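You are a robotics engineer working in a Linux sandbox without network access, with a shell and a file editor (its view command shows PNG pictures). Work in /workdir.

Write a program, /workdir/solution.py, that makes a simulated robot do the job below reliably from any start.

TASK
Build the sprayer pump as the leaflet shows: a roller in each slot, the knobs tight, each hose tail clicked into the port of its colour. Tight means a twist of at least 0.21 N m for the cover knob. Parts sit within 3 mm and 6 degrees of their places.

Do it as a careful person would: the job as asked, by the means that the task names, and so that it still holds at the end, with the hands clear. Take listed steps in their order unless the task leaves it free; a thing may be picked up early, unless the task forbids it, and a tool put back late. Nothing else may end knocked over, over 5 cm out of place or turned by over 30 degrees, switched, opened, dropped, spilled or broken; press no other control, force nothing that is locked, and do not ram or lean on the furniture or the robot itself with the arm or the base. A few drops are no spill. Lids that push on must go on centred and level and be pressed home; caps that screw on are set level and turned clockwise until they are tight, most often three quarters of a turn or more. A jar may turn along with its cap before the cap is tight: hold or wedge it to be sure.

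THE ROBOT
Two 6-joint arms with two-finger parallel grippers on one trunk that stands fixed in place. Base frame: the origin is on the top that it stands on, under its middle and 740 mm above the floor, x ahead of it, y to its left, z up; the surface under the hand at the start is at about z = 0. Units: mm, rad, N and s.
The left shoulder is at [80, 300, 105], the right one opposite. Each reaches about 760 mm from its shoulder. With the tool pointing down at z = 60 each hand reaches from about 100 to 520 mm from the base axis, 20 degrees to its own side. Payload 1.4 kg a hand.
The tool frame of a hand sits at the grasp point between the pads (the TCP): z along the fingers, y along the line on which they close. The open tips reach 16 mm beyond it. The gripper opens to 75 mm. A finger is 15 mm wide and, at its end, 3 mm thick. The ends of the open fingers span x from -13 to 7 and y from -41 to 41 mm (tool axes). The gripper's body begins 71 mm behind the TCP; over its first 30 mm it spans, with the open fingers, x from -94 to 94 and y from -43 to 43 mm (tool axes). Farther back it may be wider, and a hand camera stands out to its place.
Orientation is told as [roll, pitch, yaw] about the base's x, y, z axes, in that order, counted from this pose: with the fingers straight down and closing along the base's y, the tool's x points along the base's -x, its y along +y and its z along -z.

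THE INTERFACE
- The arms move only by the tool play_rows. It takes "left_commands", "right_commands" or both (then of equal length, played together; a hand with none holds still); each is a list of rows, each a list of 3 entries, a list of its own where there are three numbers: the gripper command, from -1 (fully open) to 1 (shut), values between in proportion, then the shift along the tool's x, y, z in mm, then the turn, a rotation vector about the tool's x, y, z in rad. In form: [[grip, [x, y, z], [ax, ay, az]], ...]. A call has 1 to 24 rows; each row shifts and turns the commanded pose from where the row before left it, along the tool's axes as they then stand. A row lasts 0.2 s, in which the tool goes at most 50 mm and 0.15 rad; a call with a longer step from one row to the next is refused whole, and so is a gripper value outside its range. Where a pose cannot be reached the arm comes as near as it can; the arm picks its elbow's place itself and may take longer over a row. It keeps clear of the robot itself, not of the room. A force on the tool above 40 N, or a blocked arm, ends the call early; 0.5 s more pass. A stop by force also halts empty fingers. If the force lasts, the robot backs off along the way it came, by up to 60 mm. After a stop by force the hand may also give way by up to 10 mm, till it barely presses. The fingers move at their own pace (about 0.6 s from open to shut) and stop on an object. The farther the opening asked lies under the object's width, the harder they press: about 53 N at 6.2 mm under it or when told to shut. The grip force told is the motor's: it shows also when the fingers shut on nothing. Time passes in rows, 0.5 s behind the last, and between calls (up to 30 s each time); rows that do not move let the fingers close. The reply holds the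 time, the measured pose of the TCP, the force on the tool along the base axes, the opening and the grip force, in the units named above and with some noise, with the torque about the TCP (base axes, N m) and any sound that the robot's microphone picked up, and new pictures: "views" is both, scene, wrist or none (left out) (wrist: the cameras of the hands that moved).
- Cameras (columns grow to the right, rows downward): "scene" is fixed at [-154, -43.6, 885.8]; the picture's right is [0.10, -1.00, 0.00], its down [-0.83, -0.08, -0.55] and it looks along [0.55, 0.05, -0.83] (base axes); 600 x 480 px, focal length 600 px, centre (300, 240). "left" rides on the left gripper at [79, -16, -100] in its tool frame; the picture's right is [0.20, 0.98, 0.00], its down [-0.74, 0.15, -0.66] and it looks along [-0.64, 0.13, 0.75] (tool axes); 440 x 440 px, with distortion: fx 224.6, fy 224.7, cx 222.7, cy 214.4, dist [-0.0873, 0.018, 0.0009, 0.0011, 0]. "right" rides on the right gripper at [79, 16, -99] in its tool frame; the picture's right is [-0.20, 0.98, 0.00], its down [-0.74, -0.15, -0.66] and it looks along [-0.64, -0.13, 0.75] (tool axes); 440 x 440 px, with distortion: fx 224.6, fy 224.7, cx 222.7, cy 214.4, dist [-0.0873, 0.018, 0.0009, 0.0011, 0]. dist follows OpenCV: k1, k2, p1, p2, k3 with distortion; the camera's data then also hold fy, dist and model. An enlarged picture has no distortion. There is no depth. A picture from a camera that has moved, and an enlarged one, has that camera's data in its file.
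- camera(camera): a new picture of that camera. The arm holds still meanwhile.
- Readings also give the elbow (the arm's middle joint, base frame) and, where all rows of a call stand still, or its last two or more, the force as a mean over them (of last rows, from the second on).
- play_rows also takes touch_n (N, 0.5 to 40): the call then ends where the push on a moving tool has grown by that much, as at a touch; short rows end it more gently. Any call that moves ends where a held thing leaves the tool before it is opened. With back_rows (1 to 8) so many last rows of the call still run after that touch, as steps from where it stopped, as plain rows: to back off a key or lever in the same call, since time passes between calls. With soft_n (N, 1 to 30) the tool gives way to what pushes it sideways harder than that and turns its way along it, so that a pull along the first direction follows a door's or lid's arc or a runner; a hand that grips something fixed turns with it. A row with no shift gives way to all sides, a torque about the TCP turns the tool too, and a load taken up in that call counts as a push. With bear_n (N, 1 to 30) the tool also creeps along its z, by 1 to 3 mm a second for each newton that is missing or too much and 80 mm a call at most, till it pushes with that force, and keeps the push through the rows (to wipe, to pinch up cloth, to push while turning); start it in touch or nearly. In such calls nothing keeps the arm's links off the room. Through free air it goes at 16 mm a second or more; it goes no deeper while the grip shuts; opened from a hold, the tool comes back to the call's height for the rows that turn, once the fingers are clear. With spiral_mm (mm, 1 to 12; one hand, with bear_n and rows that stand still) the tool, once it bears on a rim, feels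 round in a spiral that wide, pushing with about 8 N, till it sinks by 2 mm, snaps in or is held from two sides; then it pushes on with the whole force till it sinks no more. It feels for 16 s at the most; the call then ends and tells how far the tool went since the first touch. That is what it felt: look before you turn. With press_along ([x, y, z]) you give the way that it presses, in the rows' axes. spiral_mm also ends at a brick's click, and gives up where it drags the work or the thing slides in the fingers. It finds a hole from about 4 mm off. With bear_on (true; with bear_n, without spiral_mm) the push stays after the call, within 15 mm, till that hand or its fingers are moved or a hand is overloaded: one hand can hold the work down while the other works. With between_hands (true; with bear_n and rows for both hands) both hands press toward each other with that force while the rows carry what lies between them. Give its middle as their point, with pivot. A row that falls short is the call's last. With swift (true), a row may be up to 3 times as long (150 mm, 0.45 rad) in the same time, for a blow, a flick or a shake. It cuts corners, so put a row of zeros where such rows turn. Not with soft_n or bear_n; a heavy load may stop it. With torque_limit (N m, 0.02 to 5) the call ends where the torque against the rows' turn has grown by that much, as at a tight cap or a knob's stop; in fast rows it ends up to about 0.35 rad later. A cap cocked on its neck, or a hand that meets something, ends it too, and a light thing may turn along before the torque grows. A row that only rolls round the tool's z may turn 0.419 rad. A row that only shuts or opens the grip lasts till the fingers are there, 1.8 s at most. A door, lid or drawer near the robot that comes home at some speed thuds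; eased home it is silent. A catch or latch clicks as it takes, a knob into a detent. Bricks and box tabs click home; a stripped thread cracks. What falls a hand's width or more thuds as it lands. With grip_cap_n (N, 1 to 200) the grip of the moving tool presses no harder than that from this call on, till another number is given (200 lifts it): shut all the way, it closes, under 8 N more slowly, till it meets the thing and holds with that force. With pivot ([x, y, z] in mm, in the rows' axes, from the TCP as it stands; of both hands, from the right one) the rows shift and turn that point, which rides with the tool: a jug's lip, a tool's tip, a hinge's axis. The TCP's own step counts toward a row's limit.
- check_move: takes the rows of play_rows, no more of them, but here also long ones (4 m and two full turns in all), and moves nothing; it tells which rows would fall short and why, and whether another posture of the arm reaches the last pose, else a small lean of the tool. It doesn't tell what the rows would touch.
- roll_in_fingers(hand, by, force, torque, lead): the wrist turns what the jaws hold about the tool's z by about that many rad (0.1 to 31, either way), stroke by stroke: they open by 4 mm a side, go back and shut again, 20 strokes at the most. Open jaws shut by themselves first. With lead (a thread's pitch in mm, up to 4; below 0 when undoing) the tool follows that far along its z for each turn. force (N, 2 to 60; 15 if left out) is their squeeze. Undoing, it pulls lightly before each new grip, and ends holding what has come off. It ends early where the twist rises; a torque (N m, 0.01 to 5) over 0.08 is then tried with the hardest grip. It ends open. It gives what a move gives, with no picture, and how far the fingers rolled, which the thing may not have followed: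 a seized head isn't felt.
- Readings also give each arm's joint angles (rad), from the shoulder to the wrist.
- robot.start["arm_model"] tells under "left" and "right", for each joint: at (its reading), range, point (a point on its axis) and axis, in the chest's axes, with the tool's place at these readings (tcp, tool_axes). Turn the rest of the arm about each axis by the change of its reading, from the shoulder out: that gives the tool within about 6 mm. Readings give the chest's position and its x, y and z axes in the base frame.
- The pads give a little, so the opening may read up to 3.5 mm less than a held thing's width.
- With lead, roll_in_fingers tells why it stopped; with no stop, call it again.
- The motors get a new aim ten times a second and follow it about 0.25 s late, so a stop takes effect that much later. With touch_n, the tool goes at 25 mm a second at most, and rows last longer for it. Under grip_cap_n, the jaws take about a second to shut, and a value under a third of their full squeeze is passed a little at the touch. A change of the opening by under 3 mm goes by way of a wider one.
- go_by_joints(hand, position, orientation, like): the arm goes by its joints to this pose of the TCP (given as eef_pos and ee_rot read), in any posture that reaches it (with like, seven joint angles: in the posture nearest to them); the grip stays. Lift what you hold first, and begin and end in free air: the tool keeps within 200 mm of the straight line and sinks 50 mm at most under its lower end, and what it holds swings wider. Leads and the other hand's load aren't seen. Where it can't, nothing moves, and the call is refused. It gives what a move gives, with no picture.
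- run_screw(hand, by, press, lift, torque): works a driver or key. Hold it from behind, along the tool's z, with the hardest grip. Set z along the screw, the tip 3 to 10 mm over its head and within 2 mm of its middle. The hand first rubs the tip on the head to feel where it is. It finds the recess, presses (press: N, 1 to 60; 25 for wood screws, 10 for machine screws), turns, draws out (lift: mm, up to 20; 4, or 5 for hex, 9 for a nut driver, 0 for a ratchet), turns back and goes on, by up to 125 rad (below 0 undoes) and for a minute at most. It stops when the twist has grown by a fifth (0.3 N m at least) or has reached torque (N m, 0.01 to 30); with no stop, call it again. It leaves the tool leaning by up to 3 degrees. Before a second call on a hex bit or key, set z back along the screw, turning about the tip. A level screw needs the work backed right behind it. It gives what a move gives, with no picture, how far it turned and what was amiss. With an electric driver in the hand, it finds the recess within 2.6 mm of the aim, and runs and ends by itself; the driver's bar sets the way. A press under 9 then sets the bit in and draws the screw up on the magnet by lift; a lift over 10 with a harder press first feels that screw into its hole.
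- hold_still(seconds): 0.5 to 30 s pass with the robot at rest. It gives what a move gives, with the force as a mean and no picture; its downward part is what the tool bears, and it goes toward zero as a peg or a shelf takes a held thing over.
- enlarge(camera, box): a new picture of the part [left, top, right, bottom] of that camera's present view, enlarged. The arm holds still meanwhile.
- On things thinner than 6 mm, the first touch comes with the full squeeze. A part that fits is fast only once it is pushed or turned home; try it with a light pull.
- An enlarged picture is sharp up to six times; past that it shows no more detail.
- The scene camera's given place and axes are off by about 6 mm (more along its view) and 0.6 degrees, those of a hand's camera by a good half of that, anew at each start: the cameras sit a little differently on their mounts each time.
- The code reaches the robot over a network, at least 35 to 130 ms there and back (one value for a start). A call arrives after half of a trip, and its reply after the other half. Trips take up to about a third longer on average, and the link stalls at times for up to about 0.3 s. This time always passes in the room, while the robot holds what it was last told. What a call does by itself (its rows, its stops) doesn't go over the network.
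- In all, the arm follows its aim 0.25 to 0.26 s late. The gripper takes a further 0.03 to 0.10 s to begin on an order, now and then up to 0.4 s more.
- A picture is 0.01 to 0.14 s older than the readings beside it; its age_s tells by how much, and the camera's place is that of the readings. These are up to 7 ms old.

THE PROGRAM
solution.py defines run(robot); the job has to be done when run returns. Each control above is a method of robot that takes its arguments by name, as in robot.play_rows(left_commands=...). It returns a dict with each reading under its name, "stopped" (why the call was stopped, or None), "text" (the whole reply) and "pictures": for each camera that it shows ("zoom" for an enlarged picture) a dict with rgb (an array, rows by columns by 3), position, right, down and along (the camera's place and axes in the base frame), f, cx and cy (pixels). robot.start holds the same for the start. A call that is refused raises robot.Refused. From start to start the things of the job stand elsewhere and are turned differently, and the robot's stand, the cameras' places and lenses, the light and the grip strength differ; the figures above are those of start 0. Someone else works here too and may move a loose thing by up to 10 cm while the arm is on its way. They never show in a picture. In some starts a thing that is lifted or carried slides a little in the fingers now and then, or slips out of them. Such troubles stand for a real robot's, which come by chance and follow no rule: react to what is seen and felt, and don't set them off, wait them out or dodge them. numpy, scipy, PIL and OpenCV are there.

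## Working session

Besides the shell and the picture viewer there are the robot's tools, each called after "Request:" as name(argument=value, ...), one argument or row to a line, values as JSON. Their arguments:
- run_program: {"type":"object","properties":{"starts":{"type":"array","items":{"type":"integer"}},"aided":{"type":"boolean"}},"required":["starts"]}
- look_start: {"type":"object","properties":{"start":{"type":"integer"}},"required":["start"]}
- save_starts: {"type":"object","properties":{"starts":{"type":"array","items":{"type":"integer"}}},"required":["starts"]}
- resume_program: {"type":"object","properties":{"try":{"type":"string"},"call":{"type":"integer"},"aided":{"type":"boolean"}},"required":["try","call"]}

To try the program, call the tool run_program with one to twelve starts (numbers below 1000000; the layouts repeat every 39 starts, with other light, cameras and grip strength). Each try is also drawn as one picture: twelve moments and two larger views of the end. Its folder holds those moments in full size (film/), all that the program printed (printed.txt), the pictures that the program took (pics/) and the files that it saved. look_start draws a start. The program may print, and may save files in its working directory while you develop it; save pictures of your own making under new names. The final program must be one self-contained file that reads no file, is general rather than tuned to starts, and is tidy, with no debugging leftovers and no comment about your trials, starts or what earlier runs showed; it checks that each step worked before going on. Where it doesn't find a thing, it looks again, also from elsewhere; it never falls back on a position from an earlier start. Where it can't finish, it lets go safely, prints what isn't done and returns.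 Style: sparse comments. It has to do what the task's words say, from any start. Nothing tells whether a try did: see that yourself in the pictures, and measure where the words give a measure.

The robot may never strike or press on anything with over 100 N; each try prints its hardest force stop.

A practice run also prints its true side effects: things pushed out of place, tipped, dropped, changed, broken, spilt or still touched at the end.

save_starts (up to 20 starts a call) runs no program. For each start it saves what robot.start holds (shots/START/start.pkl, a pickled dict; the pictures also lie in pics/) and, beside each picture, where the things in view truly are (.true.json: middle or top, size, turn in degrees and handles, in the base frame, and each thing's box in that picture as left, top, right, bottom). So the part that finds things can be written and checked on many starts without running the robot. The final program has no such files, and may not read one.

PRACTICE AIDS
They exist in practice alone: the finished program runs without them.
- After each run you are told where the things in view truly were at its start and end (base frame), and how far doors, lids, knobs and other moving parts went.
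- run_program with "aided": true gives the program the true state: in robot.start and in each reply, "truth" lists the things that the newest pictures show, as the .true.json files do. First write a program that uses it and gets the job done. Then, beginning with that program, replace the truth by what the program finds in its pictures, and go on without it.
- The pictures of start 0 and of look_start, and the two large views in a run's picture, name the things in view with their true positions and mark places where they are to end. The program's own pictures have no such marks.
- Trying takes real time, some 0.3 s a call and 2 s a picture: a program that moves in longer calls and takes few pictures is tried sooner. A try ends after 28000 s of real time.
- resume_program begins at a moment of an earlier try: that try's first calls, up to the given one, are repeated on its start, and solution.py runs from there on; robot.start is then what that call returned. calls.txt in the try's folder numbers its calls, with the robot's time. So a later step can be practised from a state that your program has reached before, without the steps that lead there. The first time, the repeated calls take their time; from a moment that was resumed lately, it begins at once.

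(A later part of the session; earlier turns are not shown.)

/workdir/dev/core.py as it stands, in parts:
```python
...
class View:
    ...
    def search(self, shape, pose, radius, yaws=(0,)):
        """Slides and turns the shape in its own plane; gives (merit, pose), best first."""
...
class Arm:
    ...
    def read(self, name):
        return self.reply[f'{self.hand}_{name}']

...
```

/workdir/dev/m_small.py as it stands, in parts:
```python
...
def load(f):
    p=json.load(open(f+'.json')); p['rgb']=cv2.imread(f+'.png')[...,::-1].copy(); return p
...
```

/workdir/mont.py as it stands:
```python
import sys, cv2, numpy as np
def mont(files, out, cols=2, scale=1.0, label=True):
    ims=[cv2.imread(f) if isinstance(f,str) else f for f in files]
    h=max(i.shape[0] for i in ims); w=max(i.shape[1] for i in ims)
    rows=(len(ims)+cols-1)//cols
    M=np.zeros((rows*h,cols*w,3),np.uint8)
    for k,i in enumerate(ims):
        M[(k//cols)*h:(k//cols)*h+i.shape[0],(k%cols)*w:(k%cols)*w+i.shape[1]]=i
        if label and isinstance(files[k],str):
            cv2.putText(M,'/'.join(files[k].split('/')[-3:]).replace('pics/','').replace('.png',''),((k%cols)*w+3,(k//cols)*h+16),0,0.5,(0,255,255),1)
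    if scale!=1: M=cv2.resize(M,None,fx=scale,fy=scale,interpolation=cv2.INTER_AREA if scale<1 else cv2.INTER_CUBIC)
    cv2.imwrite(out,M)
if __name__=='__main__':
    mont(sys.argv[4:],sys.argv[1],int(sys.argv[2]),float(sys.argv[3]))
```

View /tmp/a.png

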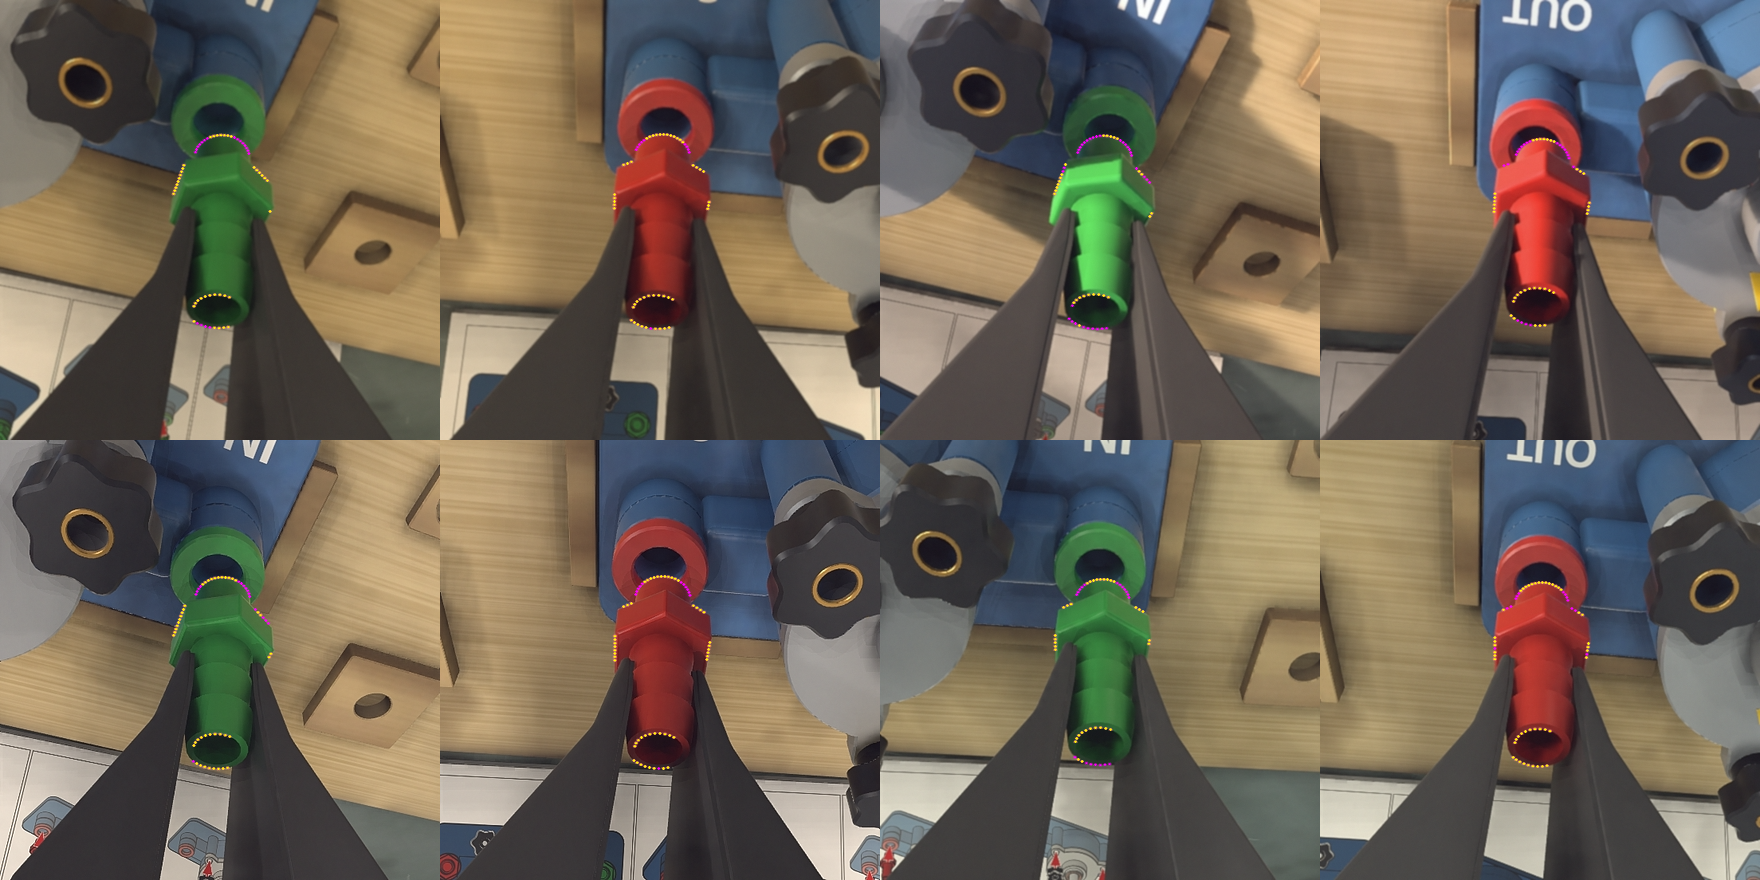

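```bash
cd /workdir && for p in "4 87" "7 45" "1 63" "10 174"; do set -- $p; echo == $p; n=$(grep -n "fit v$2 " runs/025_start$1/dbg.txt | head -1 | cut -d: -f1); sed -n "$((n-4)),$((n+16))p" runs/025_start$1/dbg.txt | cut -c1-165; done; python3 mont.py /tmp/a.png 4 1 runs/025_start4/v/086.jpg runs/025_start4/v/087.jpg runs/025_start7/v/044.jpg runs/025_start7/v/045.jpg runs/025_start1/v/062.jpg runs/025_start1/v/063.jpg runs/025_start10/v/173.jpg runs/025_start10/v/174.jpg
```

```text
== 4 87
  fit v86 cover (205.45 45.18 53.04 yaw 0.0 lean -0.01 -0.63) d [-0.28 -0.48 0.36 | 0.63 -0.01 0.05] share 0.90 n 187
  fit v86 cover (205.47 45.24 53.06 yaw 6.4 lean -0.45 -0.48) d [-0.30 -0.39 0.38 | 0.43 -0.50 0.66] share 0.64 n 133
 388  450.0 n3  tip  206.5  46.0  42.4 lag   0.8   1.1   0.7 |   0.5  -0.1   0.1 F   2.8   6.3   0.3 Tz 0.00 s0 -0.2 w 45.1 50.2  
 389  451.2 n3  foot 208.9  51.5  53.3 lag   2.4   3.9   2.1 |   1.1  -0.5  -0.1 F  -5.4 -12.1  -6.4 Tz -0.01 s0 -0.2 w 45.1 49.9  
  fit v87 cover (208.55 51.80 76.99 yaw -0.6 lean -0.93 -1.77) d [-0.05 0.98 -1.37 | 0.17 -0.26 -0.53] share 0.22 n 43
  fit v87 cover (208.49 47.71 76.85 yaw -0.1 lean -0.50 -1.45) d [-0.11 1.32 -1.39 | -0.16 0.17 -0.08] share 0.93 n 186
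  fit v87 cover (208.64 46.22 77.01 yaw -1.2 lean 0.10 5.32) d [0.24 1.47 -1.27 | 1.38 -1.44 -1.28] share 0.28 n 54
  fit v87 cover (208.44 45.14 76.63 yaw 1.4 lean -1.51 -9.68) d [0.52 0.65 -1.19 | -0.17 1.37 1.45] share 0.38 n 80
  hold (tool frame) top [-0.44 -0.07  5.51] foot [ 4.08 -0.06 30.1 ] vs plan [-0.30 -1.41 -0.60 | -0.09 0.06 -0.04]
  RET pick None
 391  455.6 n17 foot  -1.5  -1.8 136.4 lag  -1.8   2.7  -2.0 |  -0.2   0.5   0.6 F   1.0  -5.6  -7.7 Tz 0.07 s0 -1.0 w 45.1 49.9  
 392  456.4 n1  foot  -1.0  -3.3 136.9 lag  -1.3   1.3  -1.6 |  -0.3   0.4   0.7 F   0.1  10.4   2.2 Tz 0.06 s0 0.2 w 45.1 50.1  
 393  457.4 n2  foot  -0.3  -7.5 127.9 lag  -0.6  -2.6  -0.5 |  -1.0   0.3   0.5 F  -0.2  11.2   2.5 Tz 0.05 s0 -0.6 w 45.1 49.4  
  fit v88 cover (-0.03 -6.80 152.83 yaw 0.4 lean 0.26 0.93) d [0.21 0.29 -0.04 | 0.11 -0.00 0.01] share 0.85 n 170
  hold (tool frame) top [-0.41 -0.09  5.45] foot [ 4.1  -0.08 30.04] vs plan [-0.29 -1.46 -0.55 | -0.07 0.06 -0.06]
  fit v89 pump (0.71 0.51 0.89 yaw 0.0 lean 0.04 -0.12) d [0.14 -0.04 0.67 | 0.15 0.11 0.13] share 0.74 n 84
  ERR cover ahead -1.02 aside 0.18 z 0.21
  RET fetch 
 396  458.4 n1  foot  -0.9  -5.1 126.8 lag  -1.5  -0.1   0.6 |  -0.7   0.3   0.5 F  -1.9   7.4   2.4 Tz 0.05 s0 1.0 w 45.1 50.2  
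 397  459.3 n1  foot   0.2  -5.1 123.2 lag  -0.4  -0.0  -0.7 |  -0.8   0.1   0.3 F  -0.9  10.6   2.9 Tz 0.05 s0 1.0 w 45.1 51.0  
 398  460.1 n1  foot   0.5  -4.5 120.9 lag  -0.1   0.5  -0.8 |  -0.7   0.2   0.2 F  -0.6  11.7   1.7 Tz 0.03 s0 1.0 w 45.1 49.7  
== 7 45
 150  209.8 n1  tip  -215.2 -85.4  36.1 lag  -0.1   0.3   0.0 |   0.3  -0.1  -0.3 F   3.8  -6.5  -1.2 Tz -0.11 s0 0.6 w 38.5 0.0  
  fit v44 roller (-215.08 -85.75 44.51 yaw -1.7 lean -0.27 0.15) d [-0.28 0.67 -0.54 | -0.14 -0.27 -0.00] share 0.97 n 37
 152  211.4 n3  tip  -216.4 -84.5  37.4 lag  -1.2   1.2   1.3 |   0.5   0.1  -0.2 F   5.2  -6.7  -0.9 Tz -0.04 s0 0.6 w 14.6 51.5  
 153  212.6 n3  foot -218.6 -81.3  37.0 lag  -2.2   2.8   0.5 |   0.5   0.4  -0.0 F   7.3  -7.6  -3.1 Tz -0.01 s0 0.6 w 14.6 51.1  
  fit v45 whole_roller (-217.43 -83.79 68.49 yaw -1.5 lean 0.54 0.33) d [0.92 -2.00 0.48 | -1.10 -0.04 0.00] share 0.50 n 23
  fit v45 whole_roller (-217.26 -83.87 66.83 yaw -1.5 lean 0.78 0.44) d [-0.38 0.90 -1.18 | -1.22 0.20 -0.00] share 0.96 n 46
  fit v45 whole_roller (-217.37 -83.77 66.70 yaw -1.6 lean 0.63 0.58) d [1.66 -1.64 -1.58 | 5.48 5.24 -0.00] share 0.96 n 46
  fit v45 whole_roller (-220.97 -79.69 67.37 yaw -0.6 lean -8.45 10.77) d [1.08 -1.36 0.53 | 2.29 1.00 0.06] share 0.56 n 24
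  hold (tool frame) top [1.49 0.22 8.95] foot [ 1.98  0.81 39.94] vs plan [0.74 -1.32 -1.95 | -1.37 0.32 0.28]
  RET pick None
 156  221.0 n34 foot  21.8  -0.3  90.5 lag  -2.2   1.9   2.0 |   0.7   0.3   0.8 F  -0.5  -0.4   1.9 Tz 0.06 s0 1.0 w 14.6 50.9  
 157  221.7 n1  foot  23.9  -1.6  88.4 lag  -0.1   0.9  -0.1 |   0.2   0.3   0.2 F  -1.6  -9.8  -4.0 Tz 0.01 s0 1.0 w 14.6 50.6  
 158  222.7 n2  foot  24.6  -4.0  77.6 lag   0.6   0.8  -0.9 |   0.3   0.1   0.1 F   0.5  -9.3  -4.7 Tz 0.07 s0 -1.0 w 14.6 51.0  
  fit v46 whole_roller (25.29 -4.96 108.95 yaw -97.4 lean 0.33 0.09) d [0.80 0.54 0.34 | 0.10 -0.25 -0.00] share 0.98 n 47
  hold (tool frame) top [1.59 0.17 8.77] foot [ 2.07  0.74 39.77] vs plan [0.83 -1.37 -1.77 | -1.34 0.30 0.23]
  fit v47 pump (0.20 -0.75 0.04 yaw 0.1 lean 0.08 0.27) d [-0.06 -0.11 0.07 | -0.11 -0.18 0.05] share 0.79 n 195
  ERR roller ahead 1.57 aside 0.53 z -0.58
  RET fetch 
  fit v48 seated_rotor (0.10 -5.06 116.76 yaw 60.7 lean 0.07 0.18) d [-0.02 0.30 0.19 | 0.04 -0.09 -0.05] share 0.83 n 82
 162  224.0 n1  foot  24.0  -5.2  77.5 lag   0.5  -0.1   1.3 |   0.1   0.3  -0.0 F   0.2   0.2   3.1 Tz 0.05 s0 -1.0 w 14.6 51.2  
 163  224.8 n1  foot  24.0  -7.5  74.7 lag   0.5  -2.1   0.7 |  -0.3   0.2   0.0 F   0.7   3.4   1.8 Tz 0.02 s0 -1.0 w 14.6 51.2  
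== 1 63
 253  332.5 n1  tip  -266.5 -85.3  36.9 lag  -0.1   0.8   1.3 |   0.0   0.5  -0.3 F   4.7  -4.7  -2.1 Tz 0.00 s0 0.2 w 38.3 0.0  
  fit v62 roller (-266.08 -85.92 44.09 yaw -2.4 lean -0.16 -0.12) d [-0.57 0.54 -0.46 | 0.13 -0.15 -0.00] share 1.00 n 37
 255  334.3 n3  tip  -267.8 -83.4  38.5 lag  -1.4   2.6   2.9 |   0.4   0.9  -0.3 F  -6.8   5.6   5.1 Tz 0.06 s0 0.2 w 14.1 56.1  
 256  336.0 n4  foot -272.1 -79.8  38.4 lag  -4.2   3.4   1.6 |   0.8   0.8   0.1 F  -3.5   4.5   1.3 Tz -0.01 s0 1.0 w 14.1 55.5  
  fit v63 whole_roller (-269.94 -82.73 71.28 yaw -2.3 lean 0.43 -0.67) d [1.58 -2.19 1.92 | -0.42 -0.70 -0.00] share 0.53 n 25
  fit v63 whole_roller (-269.55 -83.00 67.06 yaw -2.3 lean 0.78 -0.97) d [-1.69 1.23 -2.28 | -0.14 -0.33 -0.02] share 0.98 n 52
  fit v63 whole_roller (-269.34 -83.14 67.21 yaw -2.4 lean 1.09 -1.19) d [-3.37 2.98 -1.83 | -6.03 -6.07 -0.04] share 0.98 n 52
  fit v63 whole_roller (-269.70 -82.90 66.97 yaw -2.2 lean 0.53 -0.83) d [0.75 -1.27 -2.37 | 5.84 5.46 -0.00] share 1.00 n 53
  hold (tool frame) top [ 1.59  0.19 10.14] foot [ 7.6  -0.12 40.55] vs plan [1.72 -1.98 -3.52 | -0.21 -1.02 0.41]
  RET pick None
 259  342.7 n25 foot   9.8  14.7  85.2 lag  -1.8  -0.3  -3.1 |  -0.2   0.5   0.6 F   0.3   0.1   2.0 Tz 0.05 s0 1.0 w 14.1 56.3  
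 260  343.5 n1  foot  10.1  17.3  87.6 lag  -1.4   1.8  -0.7 |   0.4   0.5   0.6 F   0.6 -10.5  -3.8 Tz 0.05 s0 1.0 w 14.1 55.7  
 261  344.3 n1  foot  11.6  14.9  85.5 lag  -0.0  -0.3  -2.7 |  -0.0   0.5   0.2 F  -1.2  10.4   2.8 Tz 0.05 s0 1.0 w 14.1 55.8  
 262  345.5 n2  foot  12.1  12.9  77.9 lag   0.5  -1.9  -0.3 |  -0.5   0.5   0.1 F  -1.6   8.4   2.6 Tz 0.05 s0 1.0 w 14.1 56.1  
  fit v64 whole_roller (12.48 12.80 107.98 yaw -67.5 lean 0.36 0.51) d [0.40 -0.00 -0.95 | 0.11 -0.04 0.00] share 0.93 n 28
  hold (tool frame) top [ 1.57  0.22 10.29] foot [ 7.53 -0.13 40.71] vs plan [1.66 -1.97 -3.66 | -0.09 -0.99 0.43]
  fit v65 pump (0.53 -0.26 0.41 yaw -0.0 lean 0.04 -0.06) d [0.88 0.44 0.73 | 0.13 0.08 0.04] share 0.77 n 198
  ERR roller ahead 0.87 aside -0.31 z 0.06
  RET fetch 
  fit v66 seated_rotor (0.58 -4.88 117.28 yaw 59.6 lean -0.01 -0.13) d [0.42 0.28 0.38 | -0.01 -0.08 0.31] share 0.69 n 71
 266  346.8 n1  foot  12.6  14.2  76.2 lag   0.3  -1.1   0.3 |  -0.5   0.3  -0.1 F  -0.5   0.2   0.5 Tz 0.08 s0 1.0 w 14.1 56.0  
== 10 174
  fit v173 tail (69.83 -107.10 71.15 yaw 59.7 lean 0.07 0.39) d [0.09 0.22 0.14 | -0.13 0.37 -0.09] share 0.88 n 66
  fit v173 tail (69.84 -107.08 71.13 yaw 59.8 lean 0.07 0.40) d [0.13 0.21 0.12 | -0.12 0.39 -5.79] share 0.88 n 66
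 967 1388.3 n3  tip   69.1 -108.2  44.1 lag  -0.4  -0.7   0.1 |   0.9  -0.1   0.6 F  -0.0   1.9   0.3 Tz 0.06 s0 1.0 w 14.7 57.2  
 968 1389.6 n3  foot  69.9 -106.3  34.7 lag   0.6   1.5  -0.9 |   1.3  -0.1  -0.2 F  -0.3   3.6  -1.7 Tz -0.07 s0 1.0 w 14.7 56.7  
  fit v174 whole_tail (69.38 -106.22 93.02 yaw 58.6 lean -0.91 -1.31) d [1.03 1.15 0.29 | -0.81 -0.40 -1.23] share 0.68 n 38
  fit v174 whole_tail (69.38 -106.08 92.91 yaw 58.1 lean -0.93 -1.22) d [-0.35 0.47 0.18 | -0.87 -0.34 -1.66] share 0.68 n 38
  fit v174 whole_tail (69.44 -106.85 93.00 yaw 60.2 lean -0.65 6.74) d [-1.13 0.84 0.34 | -1.30 -1.20 0.54] share 0.67 n 44
  fit v174 whole_tail (69.10 -103.43 92.12 yaw 60.2 lean -1.12 10.33) d [-1.36 1.46 0.20 | -0.21 -6.21 0.51] share 0.73 n 47
  hold (tool frame) top [ -2.66   0.51 -10.66] foot [ 1.86 -0.29 47.16] vs plan [0.78 0.88 -0.23 | -1.14 0.64 -1.53]
  RET pick None
 970 1393.6 n15 foot  85.3   3.2  86.7 lag   0.1   3.9   1.4 |   0.8  -0.2   1.5 F  -1.6 -10.2  -4.6 Tz -0.06 s0 0.6 w 14.7 56.8  
 971 1394.4 n1  foot  84.1   0.4  85.3 lag  -0.9   1.6  -0.1 |   0.2   0.0   1.2 F   0.1   2.6   1.8 Tz 0.08 s0 1.0 w 14.7 57.1  
 972 1395.5 n2  foot  83.2  -5.9  72.9 lag  -1.8  -3.4  -2.4 |  -1.4   0.2   1.1 F   2.1   9.7   3.0 Tz 0.05 s0 1.0 w 14.7 56.6  
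  fit v175 whole_tail (83.25 -3.63 131.11 yaw 59.7 lean -0.12 1.34) d [0.88 0.26 0.27 | 0.01 -0.02 -0.51] share 0.65 n 37
  fit v175 whole_tail (83.16 -3.04 131.04 yaw 59.8 lean -0.41 15.09) d [-3.26 -0.01 0.70 | -0.14 -3.75 -0.00] share 0.46 n 31
  fit v175 whole_tail (83.24 -3.41 130.90 yaw 59.8 lean -0.14 1.45) d [0.33 0.38 0.06 | -0.06 0.06 -0.36] share 0.63 n 36
  fit v175 whole_tail (83.14 -4.88 131.62 yaw 59.5 lean -0.34 9.96) d [-1.12 -0.23 0.84 | -0.98 -0.45 -0.50] share 0.48 n 32
  hold (tool frame) top [ -2.47   0.35 -10.94] foot [ 2.24 -0.45 46.86] vs plan [0.65 0.65 0.04 | -1.22 0.80 -1.86]
  fit v176 closed_pump (0.00 1.15 0.56 yaw -0.2 lean -0.25 -0.41) d [0.70 1.20 -0.15 | 0.35 0.03 0.62] share 0.93 n 114
  ERR tail ahead 1.08 aside 0.30 z -0.77
  RET fetch 
```

View /tmp/a.png

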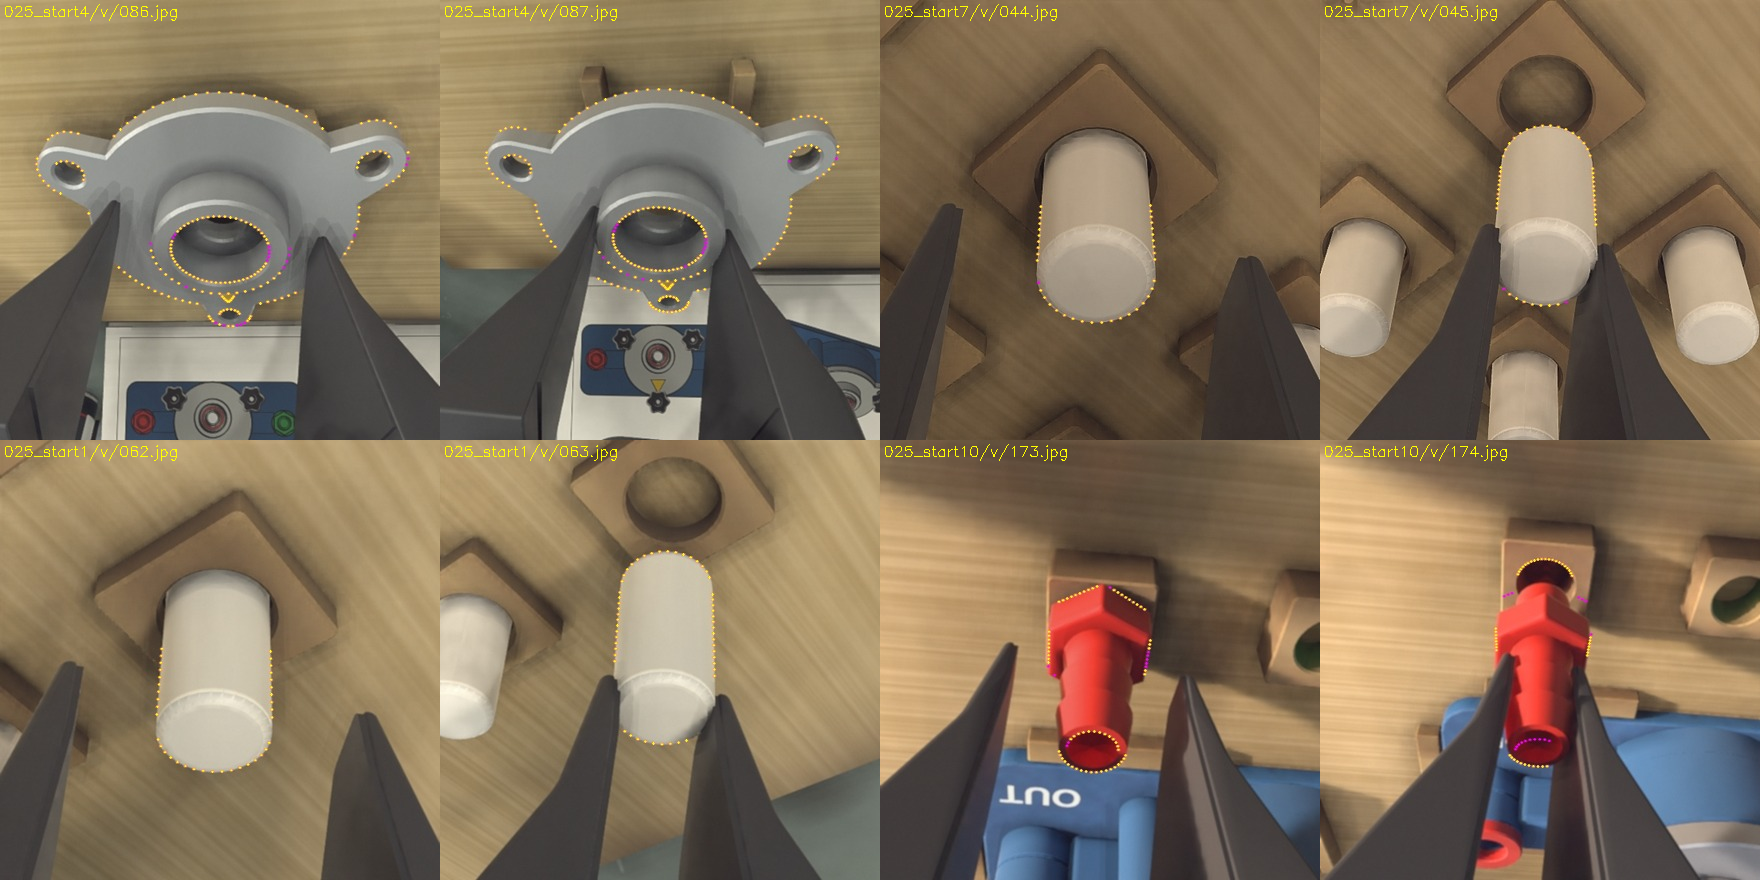

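```bash
cd /workdir && cat > /tmp/h.py <<'E'
import re,glob,numpy as np
for s in (0,1,3,4,6,7,8,9,10,11):
    L=open(f'/workdir/runs/025_start{s}/dbg.txt').read().split('\n'); out=[]
    for i,l in enumerate(L):
        m=re.search(r'SEATT roller est seat \((\S+) (\S+).* true \[(.*?)\]',l)
        if m:
            p=np.array(m[3].split(),float); j=i
            while ' foot ' not in L[j] or 'lag' not in L[j]: j-=1
            f=np.array(L[j].split('foot')[1].split()[:2],float); e=np.array([m[1],m[2]],float); r=lambda q:np.hypot(q[0],q[1]+5)
            out.append('%4.0f: seat %.1f foot %.1f true %.1f'%(np.degrees(np.arctan2(p[1]+5,p[0])),r(e),r(f),r(p)))
    print(s,' | '.join(out))
E
python3 /tmp/h.py; cat shots/0/pics/000_scene.true.json 2>/dev/null | python3 -c "
import json,sys
d=json.load(sys.stdin); print(str(d)[:2500])"; ls start0 start0/pics; cat start0/pics/000_scene.json | head -c 1500
```

```text
0 -121: seat 24.5 foot 24.7 true 23.5 |  -61: seat 24.1 foot 24.9 true 24.8 |  179: seat 24.0 foot 23.3 true 24.0 |    1: seat 23.4 foot 23.5 true 24.0 |  120: seat 24.1 foot 25.3 true 24.0 |   62: seat 23.4 foot 23.9 true 24.3
1  -62: seat 23.4 foot 24.3 true 23.8 |   -1: seat 23.6 foot 23.2 true 23.3 | -121: seat 24.0 foot 21.9 true 23.5 |   60: seat 24.1 foot 25.6 true 24.0 |  179: seat 23.8 foot 24.3 true 24.0
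3 -121: seat 22.9 foot 23.9 true 23.5 |  -62: seat 23.5 foot 24.3 true 23.8 |  179: seat 24.3 foot 26.2 true 24.0 |   -1: seat 22.6 foot 22.9 true 23.3 |  119: seat 24.5 foot 25.0 true 23.1
4  -62: seat 23.4 foot 22.9 true 23.8 |    1: seat 22.9 foot 23.8 true 22.6 | -121: seat 24.6 foot 24.3 true 23.5 |   61: seat 24.1 foot 24.4 true 23.1 |  179: seat 23.9 foot 25.2 true 24.0 |  120: seat 24.5 foot 26.7 true 24.0
6  -59: seat 24.3 foot 23.6 true 23.5 |    2: seat 23.3 foot 23.9 true 23.3 | -121: seat 24.4 foot 25.7 true 23.5 |   63: seat 24.3 foot 25.2 true 23.3 |  179: seat 24.6 foot 24.5 true 24.0 |  121: seat 24.7 foot 26.7 true 25.0
7  -59: seat 24.2 foot 24.1 true 24.5 |   -1: seat 23.7 foot 22.7 true 23.3 | -121: seat 23.7 foot 23.2 true 24.5 |   60: seat 24.4 foot 24.6 true 24.0 |  179: seat 23.7 foot 24.1 true 24.0 |  122: seat 24.6 foot 23.3 true 23.8
8  -62: seat 25.0 foot 23.9 true 23.8 |    1: seat 24.0 foot 23.8 true 24.0 | -118: seat 24.1 foot 24.7 true 23.8 |   58: seat 23.9 foot 24.4 true 22.8 | -179: seat 23.7 foot 24.5 true 23.3 |  119: seat 23.8 foot 24.6 true 23.1
9 -118: seat 24.1 foot 25.0 true 23.8 |  -59: seat 23.3 foot 24.5 true 23.5 | -179: seat 24.5 foot 24.6 true 23.3 |    1: seat 23.1 foot 24.3 true 24.0 |  119: seat 24.3 foot 24.6 true 23.1 |   60: seat 24.7 foot 25.4 true 24.0
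10 -118: seat 24.4 foot 24.4 true 23.8 |  -59: seat 24.6 foot 24.5 true 24.5 | -176: seat 23.8 foot 23.9 true 26.3 |   -1: seat 23.7 foot 23.9 true 23.3 |  122: seat 24.2 foot 24.7 true 22.8 |   58: seat 23.6 foot 24.4 true 22.8
11  -62: seat 24.3 foot 24.5 true 23.8 |    1: seat 23.1 foot 24.0 true 22.6 | -121: seat 24.0 foot 25.6 true 24.5 |   61: seat 24.4 foot 25.5 true 23.1 |  179: seat 24.9 foot 25.5 true 24.0 |  120: seat 24.8 foot 28.5 true 27.1
{'time_s': 0.0, 'things': [{'name': 'rotor', 'centre': [537.0, 134.0, 60.0], 'size': [62.0, 65.0, 92.0], 'yaw': -135.0, 'tilt': 0, 'foot_top_z': [14.0, 106.0], 'box': [222, 149, 259, 196]}, {'name': 'roller', 'centre': [527.0, 258.0, 30.0], 'size': [16.0, 16.0, 31.0], 'yaw': -135.0, 'tilt': 0, 'foot_top_z': [14.0, 45.0], 'box': [168, 171, 179, 187]}, {'name': 'roller', 'centre': [491.0, 223.0, 30.0], 'size': [16.0, 16.0, 31.0], 'yaw': -135.0, 'tilt': 0, 'foot_top_z': [14.0, 45.0], 'box': [183, 188, 194, 203]}, {'name': 'roller', 'centre': [456.0, 187.0, 30.0], 'size': [16.0, 16.0, 31.0], 'yaw': -135.0, 'tilt': 0, 'foot_top_z': [14.0, 45.0], 'box': [199, 205, 210, 221]}, {'name': 'roller', 'centre': [490.0, 295.0, 30.0], 'size': [16.0, 16.0, 31.0], 'yaw': -135.0, 'tilt': 0, 'foot_top_z': [14.0, 45.0], 'box': [151, 188, 156, 201]}, {'name': 'roller', 'centre': [455.0, 260.0, 30.0], 'size': [16.0, 16.0, 31.0], 'yaw': -135.0, 'tilt': 0, 'foot_top_z': [14.0, 45.0], 'box': [158, 203, 170, 218]}, {'name': 'roller', 'centre': [419.0, 224.0, 30.0], 'size': [16.0, 16.0, 31.0], 'yaw': -135.0, 'tilt': 0, 'foot_top_z': [14.0, 45.0], 'box': [174, 220, 186, 236]}, {'name': 'pump cover', 'centre': [261.0, -140.0, 39.0], 'size': [115.0, 113.0, 25.0], 'yaw': -135.0, 'tilt': 0, 'foot_top_z': [26.0, 51.0], 'box': [344, 304, 416, 373]}, {'name':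 'bearing', 'centre': [329.0, 166.0, 24.0], 'size': [32.0, 32.0, 20.0], 'yaw': -135.0, 'tilt': 0, 'foot_top_z': [14.0, 34.0], 'box': [193, 267, 214, 289]}, {'name': 'cover knob', 'centre': [202.0, -4.0, 26.0], 'size': [31.0, 31.0, 24.0], 'yaw': -135.0, 'tilt': 0, 'foot_top_z': [14.0, 38.0], 'box': [287, 346, 308, 368]}, {'name': 'cover knob', 'centre': [158.0, -47.0, 26.0], 'size': [31.0, 31.0, 24.0], 'yaw': -135.0, 'tilt': 0, 'foot_top_z': [14.0, 38.0], 'box': [314, 376, 335, 399]}, {'name': 'cover knob', 'centre': [114.0, -91.0, 26.0], 'size': [31.0, 31.0, 24.0], 'yaw': -135.0, 'tilt': 0, 'foot_top_z': [14.0, 38.0], 'box': [342, 408, 364, 431]}, {'name': 'green hose tail', 'centre': [279.0, 117.0, 43.0], 'size': [24.0, 28.0, 58.0], 'yaw': -135.0, 'tilt': 0, 'foot_top_z': [14.0, 72.0], 'box': [219, 289, 236, 313]}, {'name': 'red hose tail', 'centre': [237.0, 74.0, 43.0], 'size': [24.0, 28.0, 58.0], 'yaw': -135.0, 'tilt': 0, 'foot_top_z': [14.0, 72.0], 'box': [242, 316, 259, 340]}, {'name': 'lid', 'centre': [315.0, -428.0, 173.0], 'size': [66.0, 66.0, 51.0], 'yaw': -135.0, 'tilt': 0, 'foot_top_z': [147.0, 199.0]}, {'name': 'spray can', 
start0:
pics

start0/pics:
000_left.json
000_left.png
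000_right.json
000_right.png
000_scene.json
000_scene.png
{"position": [-154.0, -43.6, 885.8], "right": [0.0967, -0.9953, 0.0], "down": [-0.8282, -0.0805, -0.5547], "along": [0.5521, 0.0536, -0.8321], "f": 599.8, "cx": 300.0, "cy": 240.0, "age_s": 0.11}
```

View /workdir/runs/025_start11/film.png

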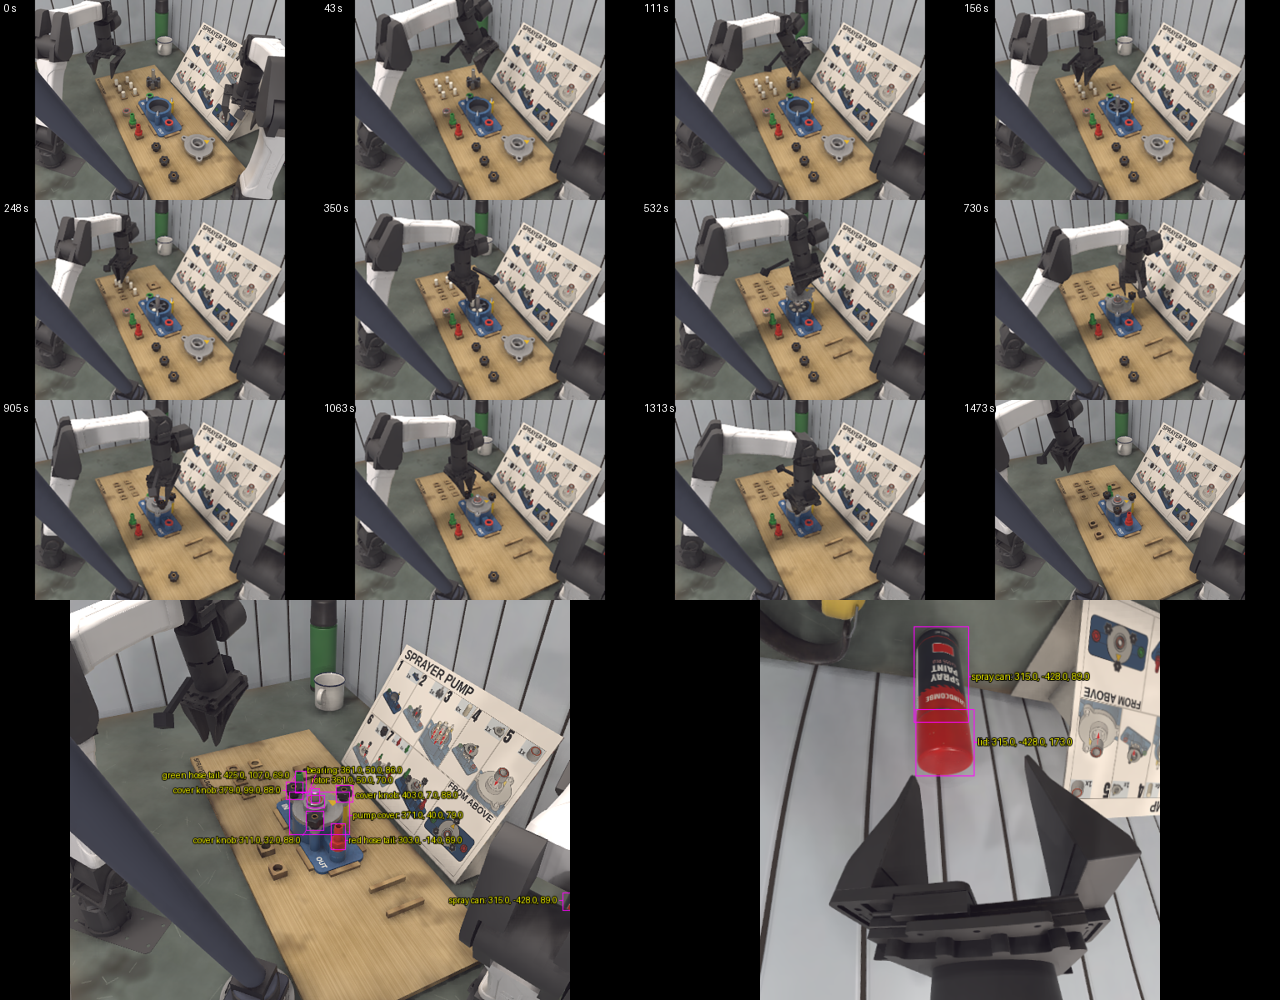

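```bash
cd /workdir && awk '/STEP roller 3/{f=1} /STEP roller 4/{f=0} f' runs/025_start10/dbg.txt | cut -c1-150 | tail -18; echo;  awk '/STEP roller 6/{f=1} /STEP cover/{f=0} f' runs/025_start11/dbg.txt | cut -c1-150 | tail -22
```

```text
 234  301.9 n1  foot -24.6  -5.7  66.7 lag  -1.3   0.5  -1.0 |  -0.5  -0.5   0.1 F  -0.3   5.1   1.8 Tz -0.04 s0 -0.2 w 14.4 56.5  
 235  302.7 n1  foot -24.7  -5.4  63.4 lag  -1.3   0.8  -2.1 |  -0.6  -0.4   0.1 F  -0.2   5.7   2.8 Tz -0.05 s0 0.6 w 14.4 56.8  
 236  303.6 n1  foot -25.0  -5.6  61.5 lag  -1.6   0.6  -2.1 |  -0.6  -0.4   0.1 F  -1.3   9.2   2.9 Tz 0.00 s0 0.6 w 14.4 57.6  
 237  304.4 n1  foot -24.7  -5.4  61.1 lag  -1.3   0.9  -0.5 |  -0.7  -0.4   0.1 F  -2.4   7.0   2.6 Tz -0.04 s0 1.0 w 14.4 56.8  
 238  305.2 n1  foot -23.9  -5.6  57.9 lag  -0.5   0.6  -1.6 |  -0.7  -0.4   0.1 F  -3.4   9.7   2.0 Tz -0.04 s0 1.0 w 14.4 56.9  
 239  306.0 n1  foot -23.9  -5.5  55.9 lag  -0.5   0.8  -1.3 |  -0.8  -0.4  -0.1 F  -2.0   6.4   1.5 Tz -0.05 s0 1.0 w 14.4 57.1  
 240  306.8 n1  foot -23.8  -5.6  52.8 lag  -0.2   0.7  -2.0 |  -0.8  -0.3  -0.2 F  -2.9  10.1   2.1 Tz 0.02 s0 1.0 w 14.4 57.2  
 241  307.6 n1  foot -23.7  -5.7  50.0 lag  -0.1   0.6  -2.5 |  -0.6  -0.1  -0.2 F  -2.8   9.5   2.2 Tz -0.01 s0 1.0 w 14.4 57.0  
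 242  308.4 n1  foot -23.9  -5.5  48.3 lag  -0.3   0.7  -2.0 |  -0.6  -0.1  -0.2 F  -1.3   7.9   1.8 Tz -0.01 s0 1.0 w 14.4 56.4  
 243  309.3 n1  foot -24.0  -5.6  46.5 lag  -0.4   0.7  -1.6 |  -0.6  -0.1  -0.2 F  -2.9   7.7   1.7 Tz -0.03 s0 1.0 w 14.4 57.0  
  RET lower 11.839756895992245
  RET insert 
 244  310.1 n1  foot -24.3  -4.5  46.8 lag  -0.3   1.1   0.3 |  -0.1  -0.0   0.0 F   1.4  -9.9  -2.8 Tz 0.02 s0 1.0 w 14.4 57.4  
 245  311.9 n3  foot -23.9  -4.2  47.1 lag   0.0   1.4   0.6 |  -0.1  -0.1  -0.1 F   0.5  -0.5   0.4 Tz 0.03 s0 0.2 w 24.5 0.0  
 246  313.5 n4  tip  -24.2  -1.5  87.4 lag  -0.4   2.7  -0.7 |   0.1   0.1   0.0 F   2.0  -9.7  -3.1 Tz 0.01 s0 0.2 w 24.5 0.1  
  fit v57 seated_roller (-24.55 -5.62 66.73 yaw 22.4 lean -0.15 -0.09) d [-0.63 0.38 1.07 | 0.24 0.02 -0.00] share 0.64 n 16
  SEAT roller [-0.73  0.12  1.07]
  SEATT roller est seat (-23.82 -5.74 65.66 yaw 22.4 lean -0.26 0.13) true [-26.2  -6.9  50. ] 45.0 0 [34.0, 65.0]

 443  490.2 n1  foot -12.3  15.8  72.1 lag   0.2   0.0  -0.4 |  -0.8  -0.4  -0.4 F  -0.6   8.2   2.8 Tz -0.05 s0 1.0 w 14.5 54.0  
 444  491.0 n1  foot -12.2  16.7  70.4 lag   0.3   0.8   0.1 |  -0.7  -0.4  -0.4 F  -0.8   7.7   2.9 Tz -0.01 s0 -0.6 w 14.5 53.9  
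 445  491.8 n1  foot -12.2  16.9  68.3 lag   0.3   1.0   0.2 |  -0.8  -0.3  -0.5 F  -1.0   5.9   2.7 Tz -0.04 s0 -0.6 w 14.5 54.6  
 446  492.6 n1  foot -12.2  15.7  67.0 lag   0.3  -0.1  -1.1 |  -0.8  -0.4  -0.4 F  -0.9  10.4   2.8 Tz -0.06 s0 -0.6 w 14.5 53.8  
 447  493.4 n1  foot -12.2  15.9  67.0 lag   0.3   0.0  -1.1 |  -0.8  -0.4  -0.4 F  -1.1   9.3   1.9 Tz -0.02 s0 -0.6 w 14.5 54.2  
 448  494.2 n1  foot -12.4  16.1  66.9 lag   0.1   0.2  -1.2 |  -0.8  -0.4  -0.4 F   1.3  -3.4  -2.3 Tz -0.02 s0 -1.0 w 14.5 53.6  
 449  495.0 n1  foot -12.4  16.7  65.7 lag   0.0   0.9   0.1 |  -0.7  -0.4  -0.4 F  -0.1   4.1   2.6 Tz -0.01 s0 -1.0 w 14.5 54.4  
 450  495.8 n1  foot -13.0  16.8  62.5 lag  -0.5   0.9  -0.8 |  -0.7  -0.3  -0.3 F  -1.2   7.6   2.7 Tz -0.06 s0 -1.0 w 14.5 53.8  
 451  496.6 n1  foot -12.9  16.6  59.9 lag  -0.4   0.7  -1.2 |  -0.7  -0.3  -0.3 F  -0.2   9.7   2.5 Tz -0.06 s0 -1.0 w 14.5 53.8  
 452  497.4 n1  foot -13.1  16.4  57.0 lag  -0.6   0.5  -1.8 |  -0.7  -0.3  -0.3 F  -0.9  10.2   2.3 Tz -0.03 s0 -1.0 w 14.5 54.0  
 453  498.2 n1  foot -13.0  16.3  54.7 lag  -0.5   0.3  -1.8 |  -0.6  -0.3  -0.4 F  -1.0   9.0   2.3 Tz -0.05 s0 -1.0 w 14.5 53.8  
 454  499.0 n1  foot -13.0  16.4  53.0 lag  -0.4   0.4  -1.1 |  -0.6  -0.3  -0.4 F  -0.4   9.6   2.6 Tz -0.05 s0 -1.0 w 14.5 54.0  
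 455  499.8 n1  foot -13.1  16.4  50.3 lag  -0.6   0.4  -1.6 |  -0.6  -0.3  -0.4 F  -1.6   9.7   2.3 Tz -0.06 s0 -1.0 w 14.5 53.9  
 456  500.6 n1  foot -13.1  16.3  47.5 lag  -0.6   0.3  -2.0 |  -0.6  -0.2  -0.3 F  -1.1   9.6   1.4 Tz -0.08 s0 -1.0 w 14.5 53.8  
  RET lower 12.23455340973858
  RET insert 
 457  501.4 n1  foot -13.9  19.7  48.5 lag  -0.8   3.2   1.0 |   0.4  -0.0   0.0 F   1.2  -9.8  -2.9 Tz -0.01 s0 -1.0 w 14.5 53.4  
 458  503.2 n3  foot -14.4  19.6  48.7 lag  -1.2   3.1   1.1 |   0.3  -0.0  -0.0 F  -0.6  -0.6  -0.0 Tz -0.02 s0 -0.2 w 24.6 0.1  
 459  504.6 n4  tip  -14.0  23.6  90.8 lag  -0.4   4.7   1.9 |   0.9   0.1  -0.0 F   2.4  -9.4  -4.0 Tz -0.01 s0 -1.0 w 24.6 0.0  
  fit v95 seated_roller (-12.75 16.32 66.29 yaw -15.0 lean -0.03 -0.03) d [0.00 0.00 0.00 | -0.00 -0.00 -0.00] share 0.00 n 0
  SEAT roller None
  SEATT roller est seat (-12.75 16.32 66.29 yaw -15.0 lean -0.03 -0.03) true [-13.4  18.6  50. ] -19.0 0 [34.0, 65.0]
```

```bash
cd /workdir && F=$(for s in 10 6; do grep -h "seated_roller" runs/025_start$s/dbg.txt | sed -E "s/.*fit v([0-9]+) .*/\1/" | while read n; do printf "runs/025_start$s/v/%03d.jpg " $n; done; done); python3 mont.py /tmp/a.png 6 .7 $F; grep -h "seated_roller" runs/025_start10/dbg.txt runs/025_start6/dbg.txt | cut -c1-160
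```

```text
  fit v41 seated_roller (-12.13 -26.12 65.17 yaw 82.4 lean -0.20 0.07) d [0.20 0.28 0.10 | -0.07 0.04 -0.00] share 0.62 n 15
  fit v49 seated_roller (13.07 -25.85 65.54 yaw -149.8 lean -0.40 -1.01) d [-0.11 0.06 0.36 | -0.86 0.51 0.06] share 0.82 n 36
  fit v57 seated_roller (-24.55 -5.62 66.73 yaw 22.4 lean -0.15 -0.09) d [-0.63 0.38 1.07 | 0.24 0.02 -0.00] share 0.64 n 16
  fit v65 seated_roller (24.01 -4.87 65.82 yaw -90.0 lean -0.16 -0.30) d [-0.05 0.35 -0.04 | -0.04 0.40 0.01] share 0.55 n 24
  fit v73 seated_roller (-12.70 15.56 65.84 yaw -22.7 lean 0.04 0.06) d [-0.00 0.00 0.00 | 0.00 0.00 0.00] share 0.00 n 0
  fit v81 seated_roller (11.79 15.79 66.01 yaw -127.5 lean 0.09 0.83) d [-0.37 0.29 0.18 | 0.38 -0.76 0.02] share 0.54 n 22
  fit v41 seated_roller (12.68 -25.65 65.78 yaw -150.0 lean 0.66 -0.86) d [-0.15 -0.03 0.29 | -0.87 -0.06 0.00] share 0.82 n 36
  fit v49 seated_roller (23.64 -3.99 64.90 yaw -90.0 lean -0.26 -0.28) d [-0.36 0.36 -1.60 | 0.37 0.28 -0.08] share 0.86 n 38
  fit v63 seated_roller (-12.65 -26.36 63.77 yaw 82.4 lean -0.51 -0.18) d [-0.43 0.09 -0.67 | -0.38 -0.51 -0.01] share 0.87 n 20
  fit v71 seated_roller (11.23 16.38 66.48 yaw -45.0 lean 0.02 0.49) d [0.20 -0.09 0.12 | -0.47 -0.40 0.02] share 0.66 n 29
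  fit v79 seated_roller (-24.15 -4.66 64.92 yaw 44.9 lean -0.04 0.08) d [0.56 -0.02 -0.35 | 0.06 -0.07 0.01] share 0.86 n 18
  fit v87 seated_roller (-12.30 17.15 66.79 yaw 37.5 lean 0.09 -0.03) d [0.97 0.52 0.91 | 0.07 -0.01 0.00] share 0.70 n 7
```

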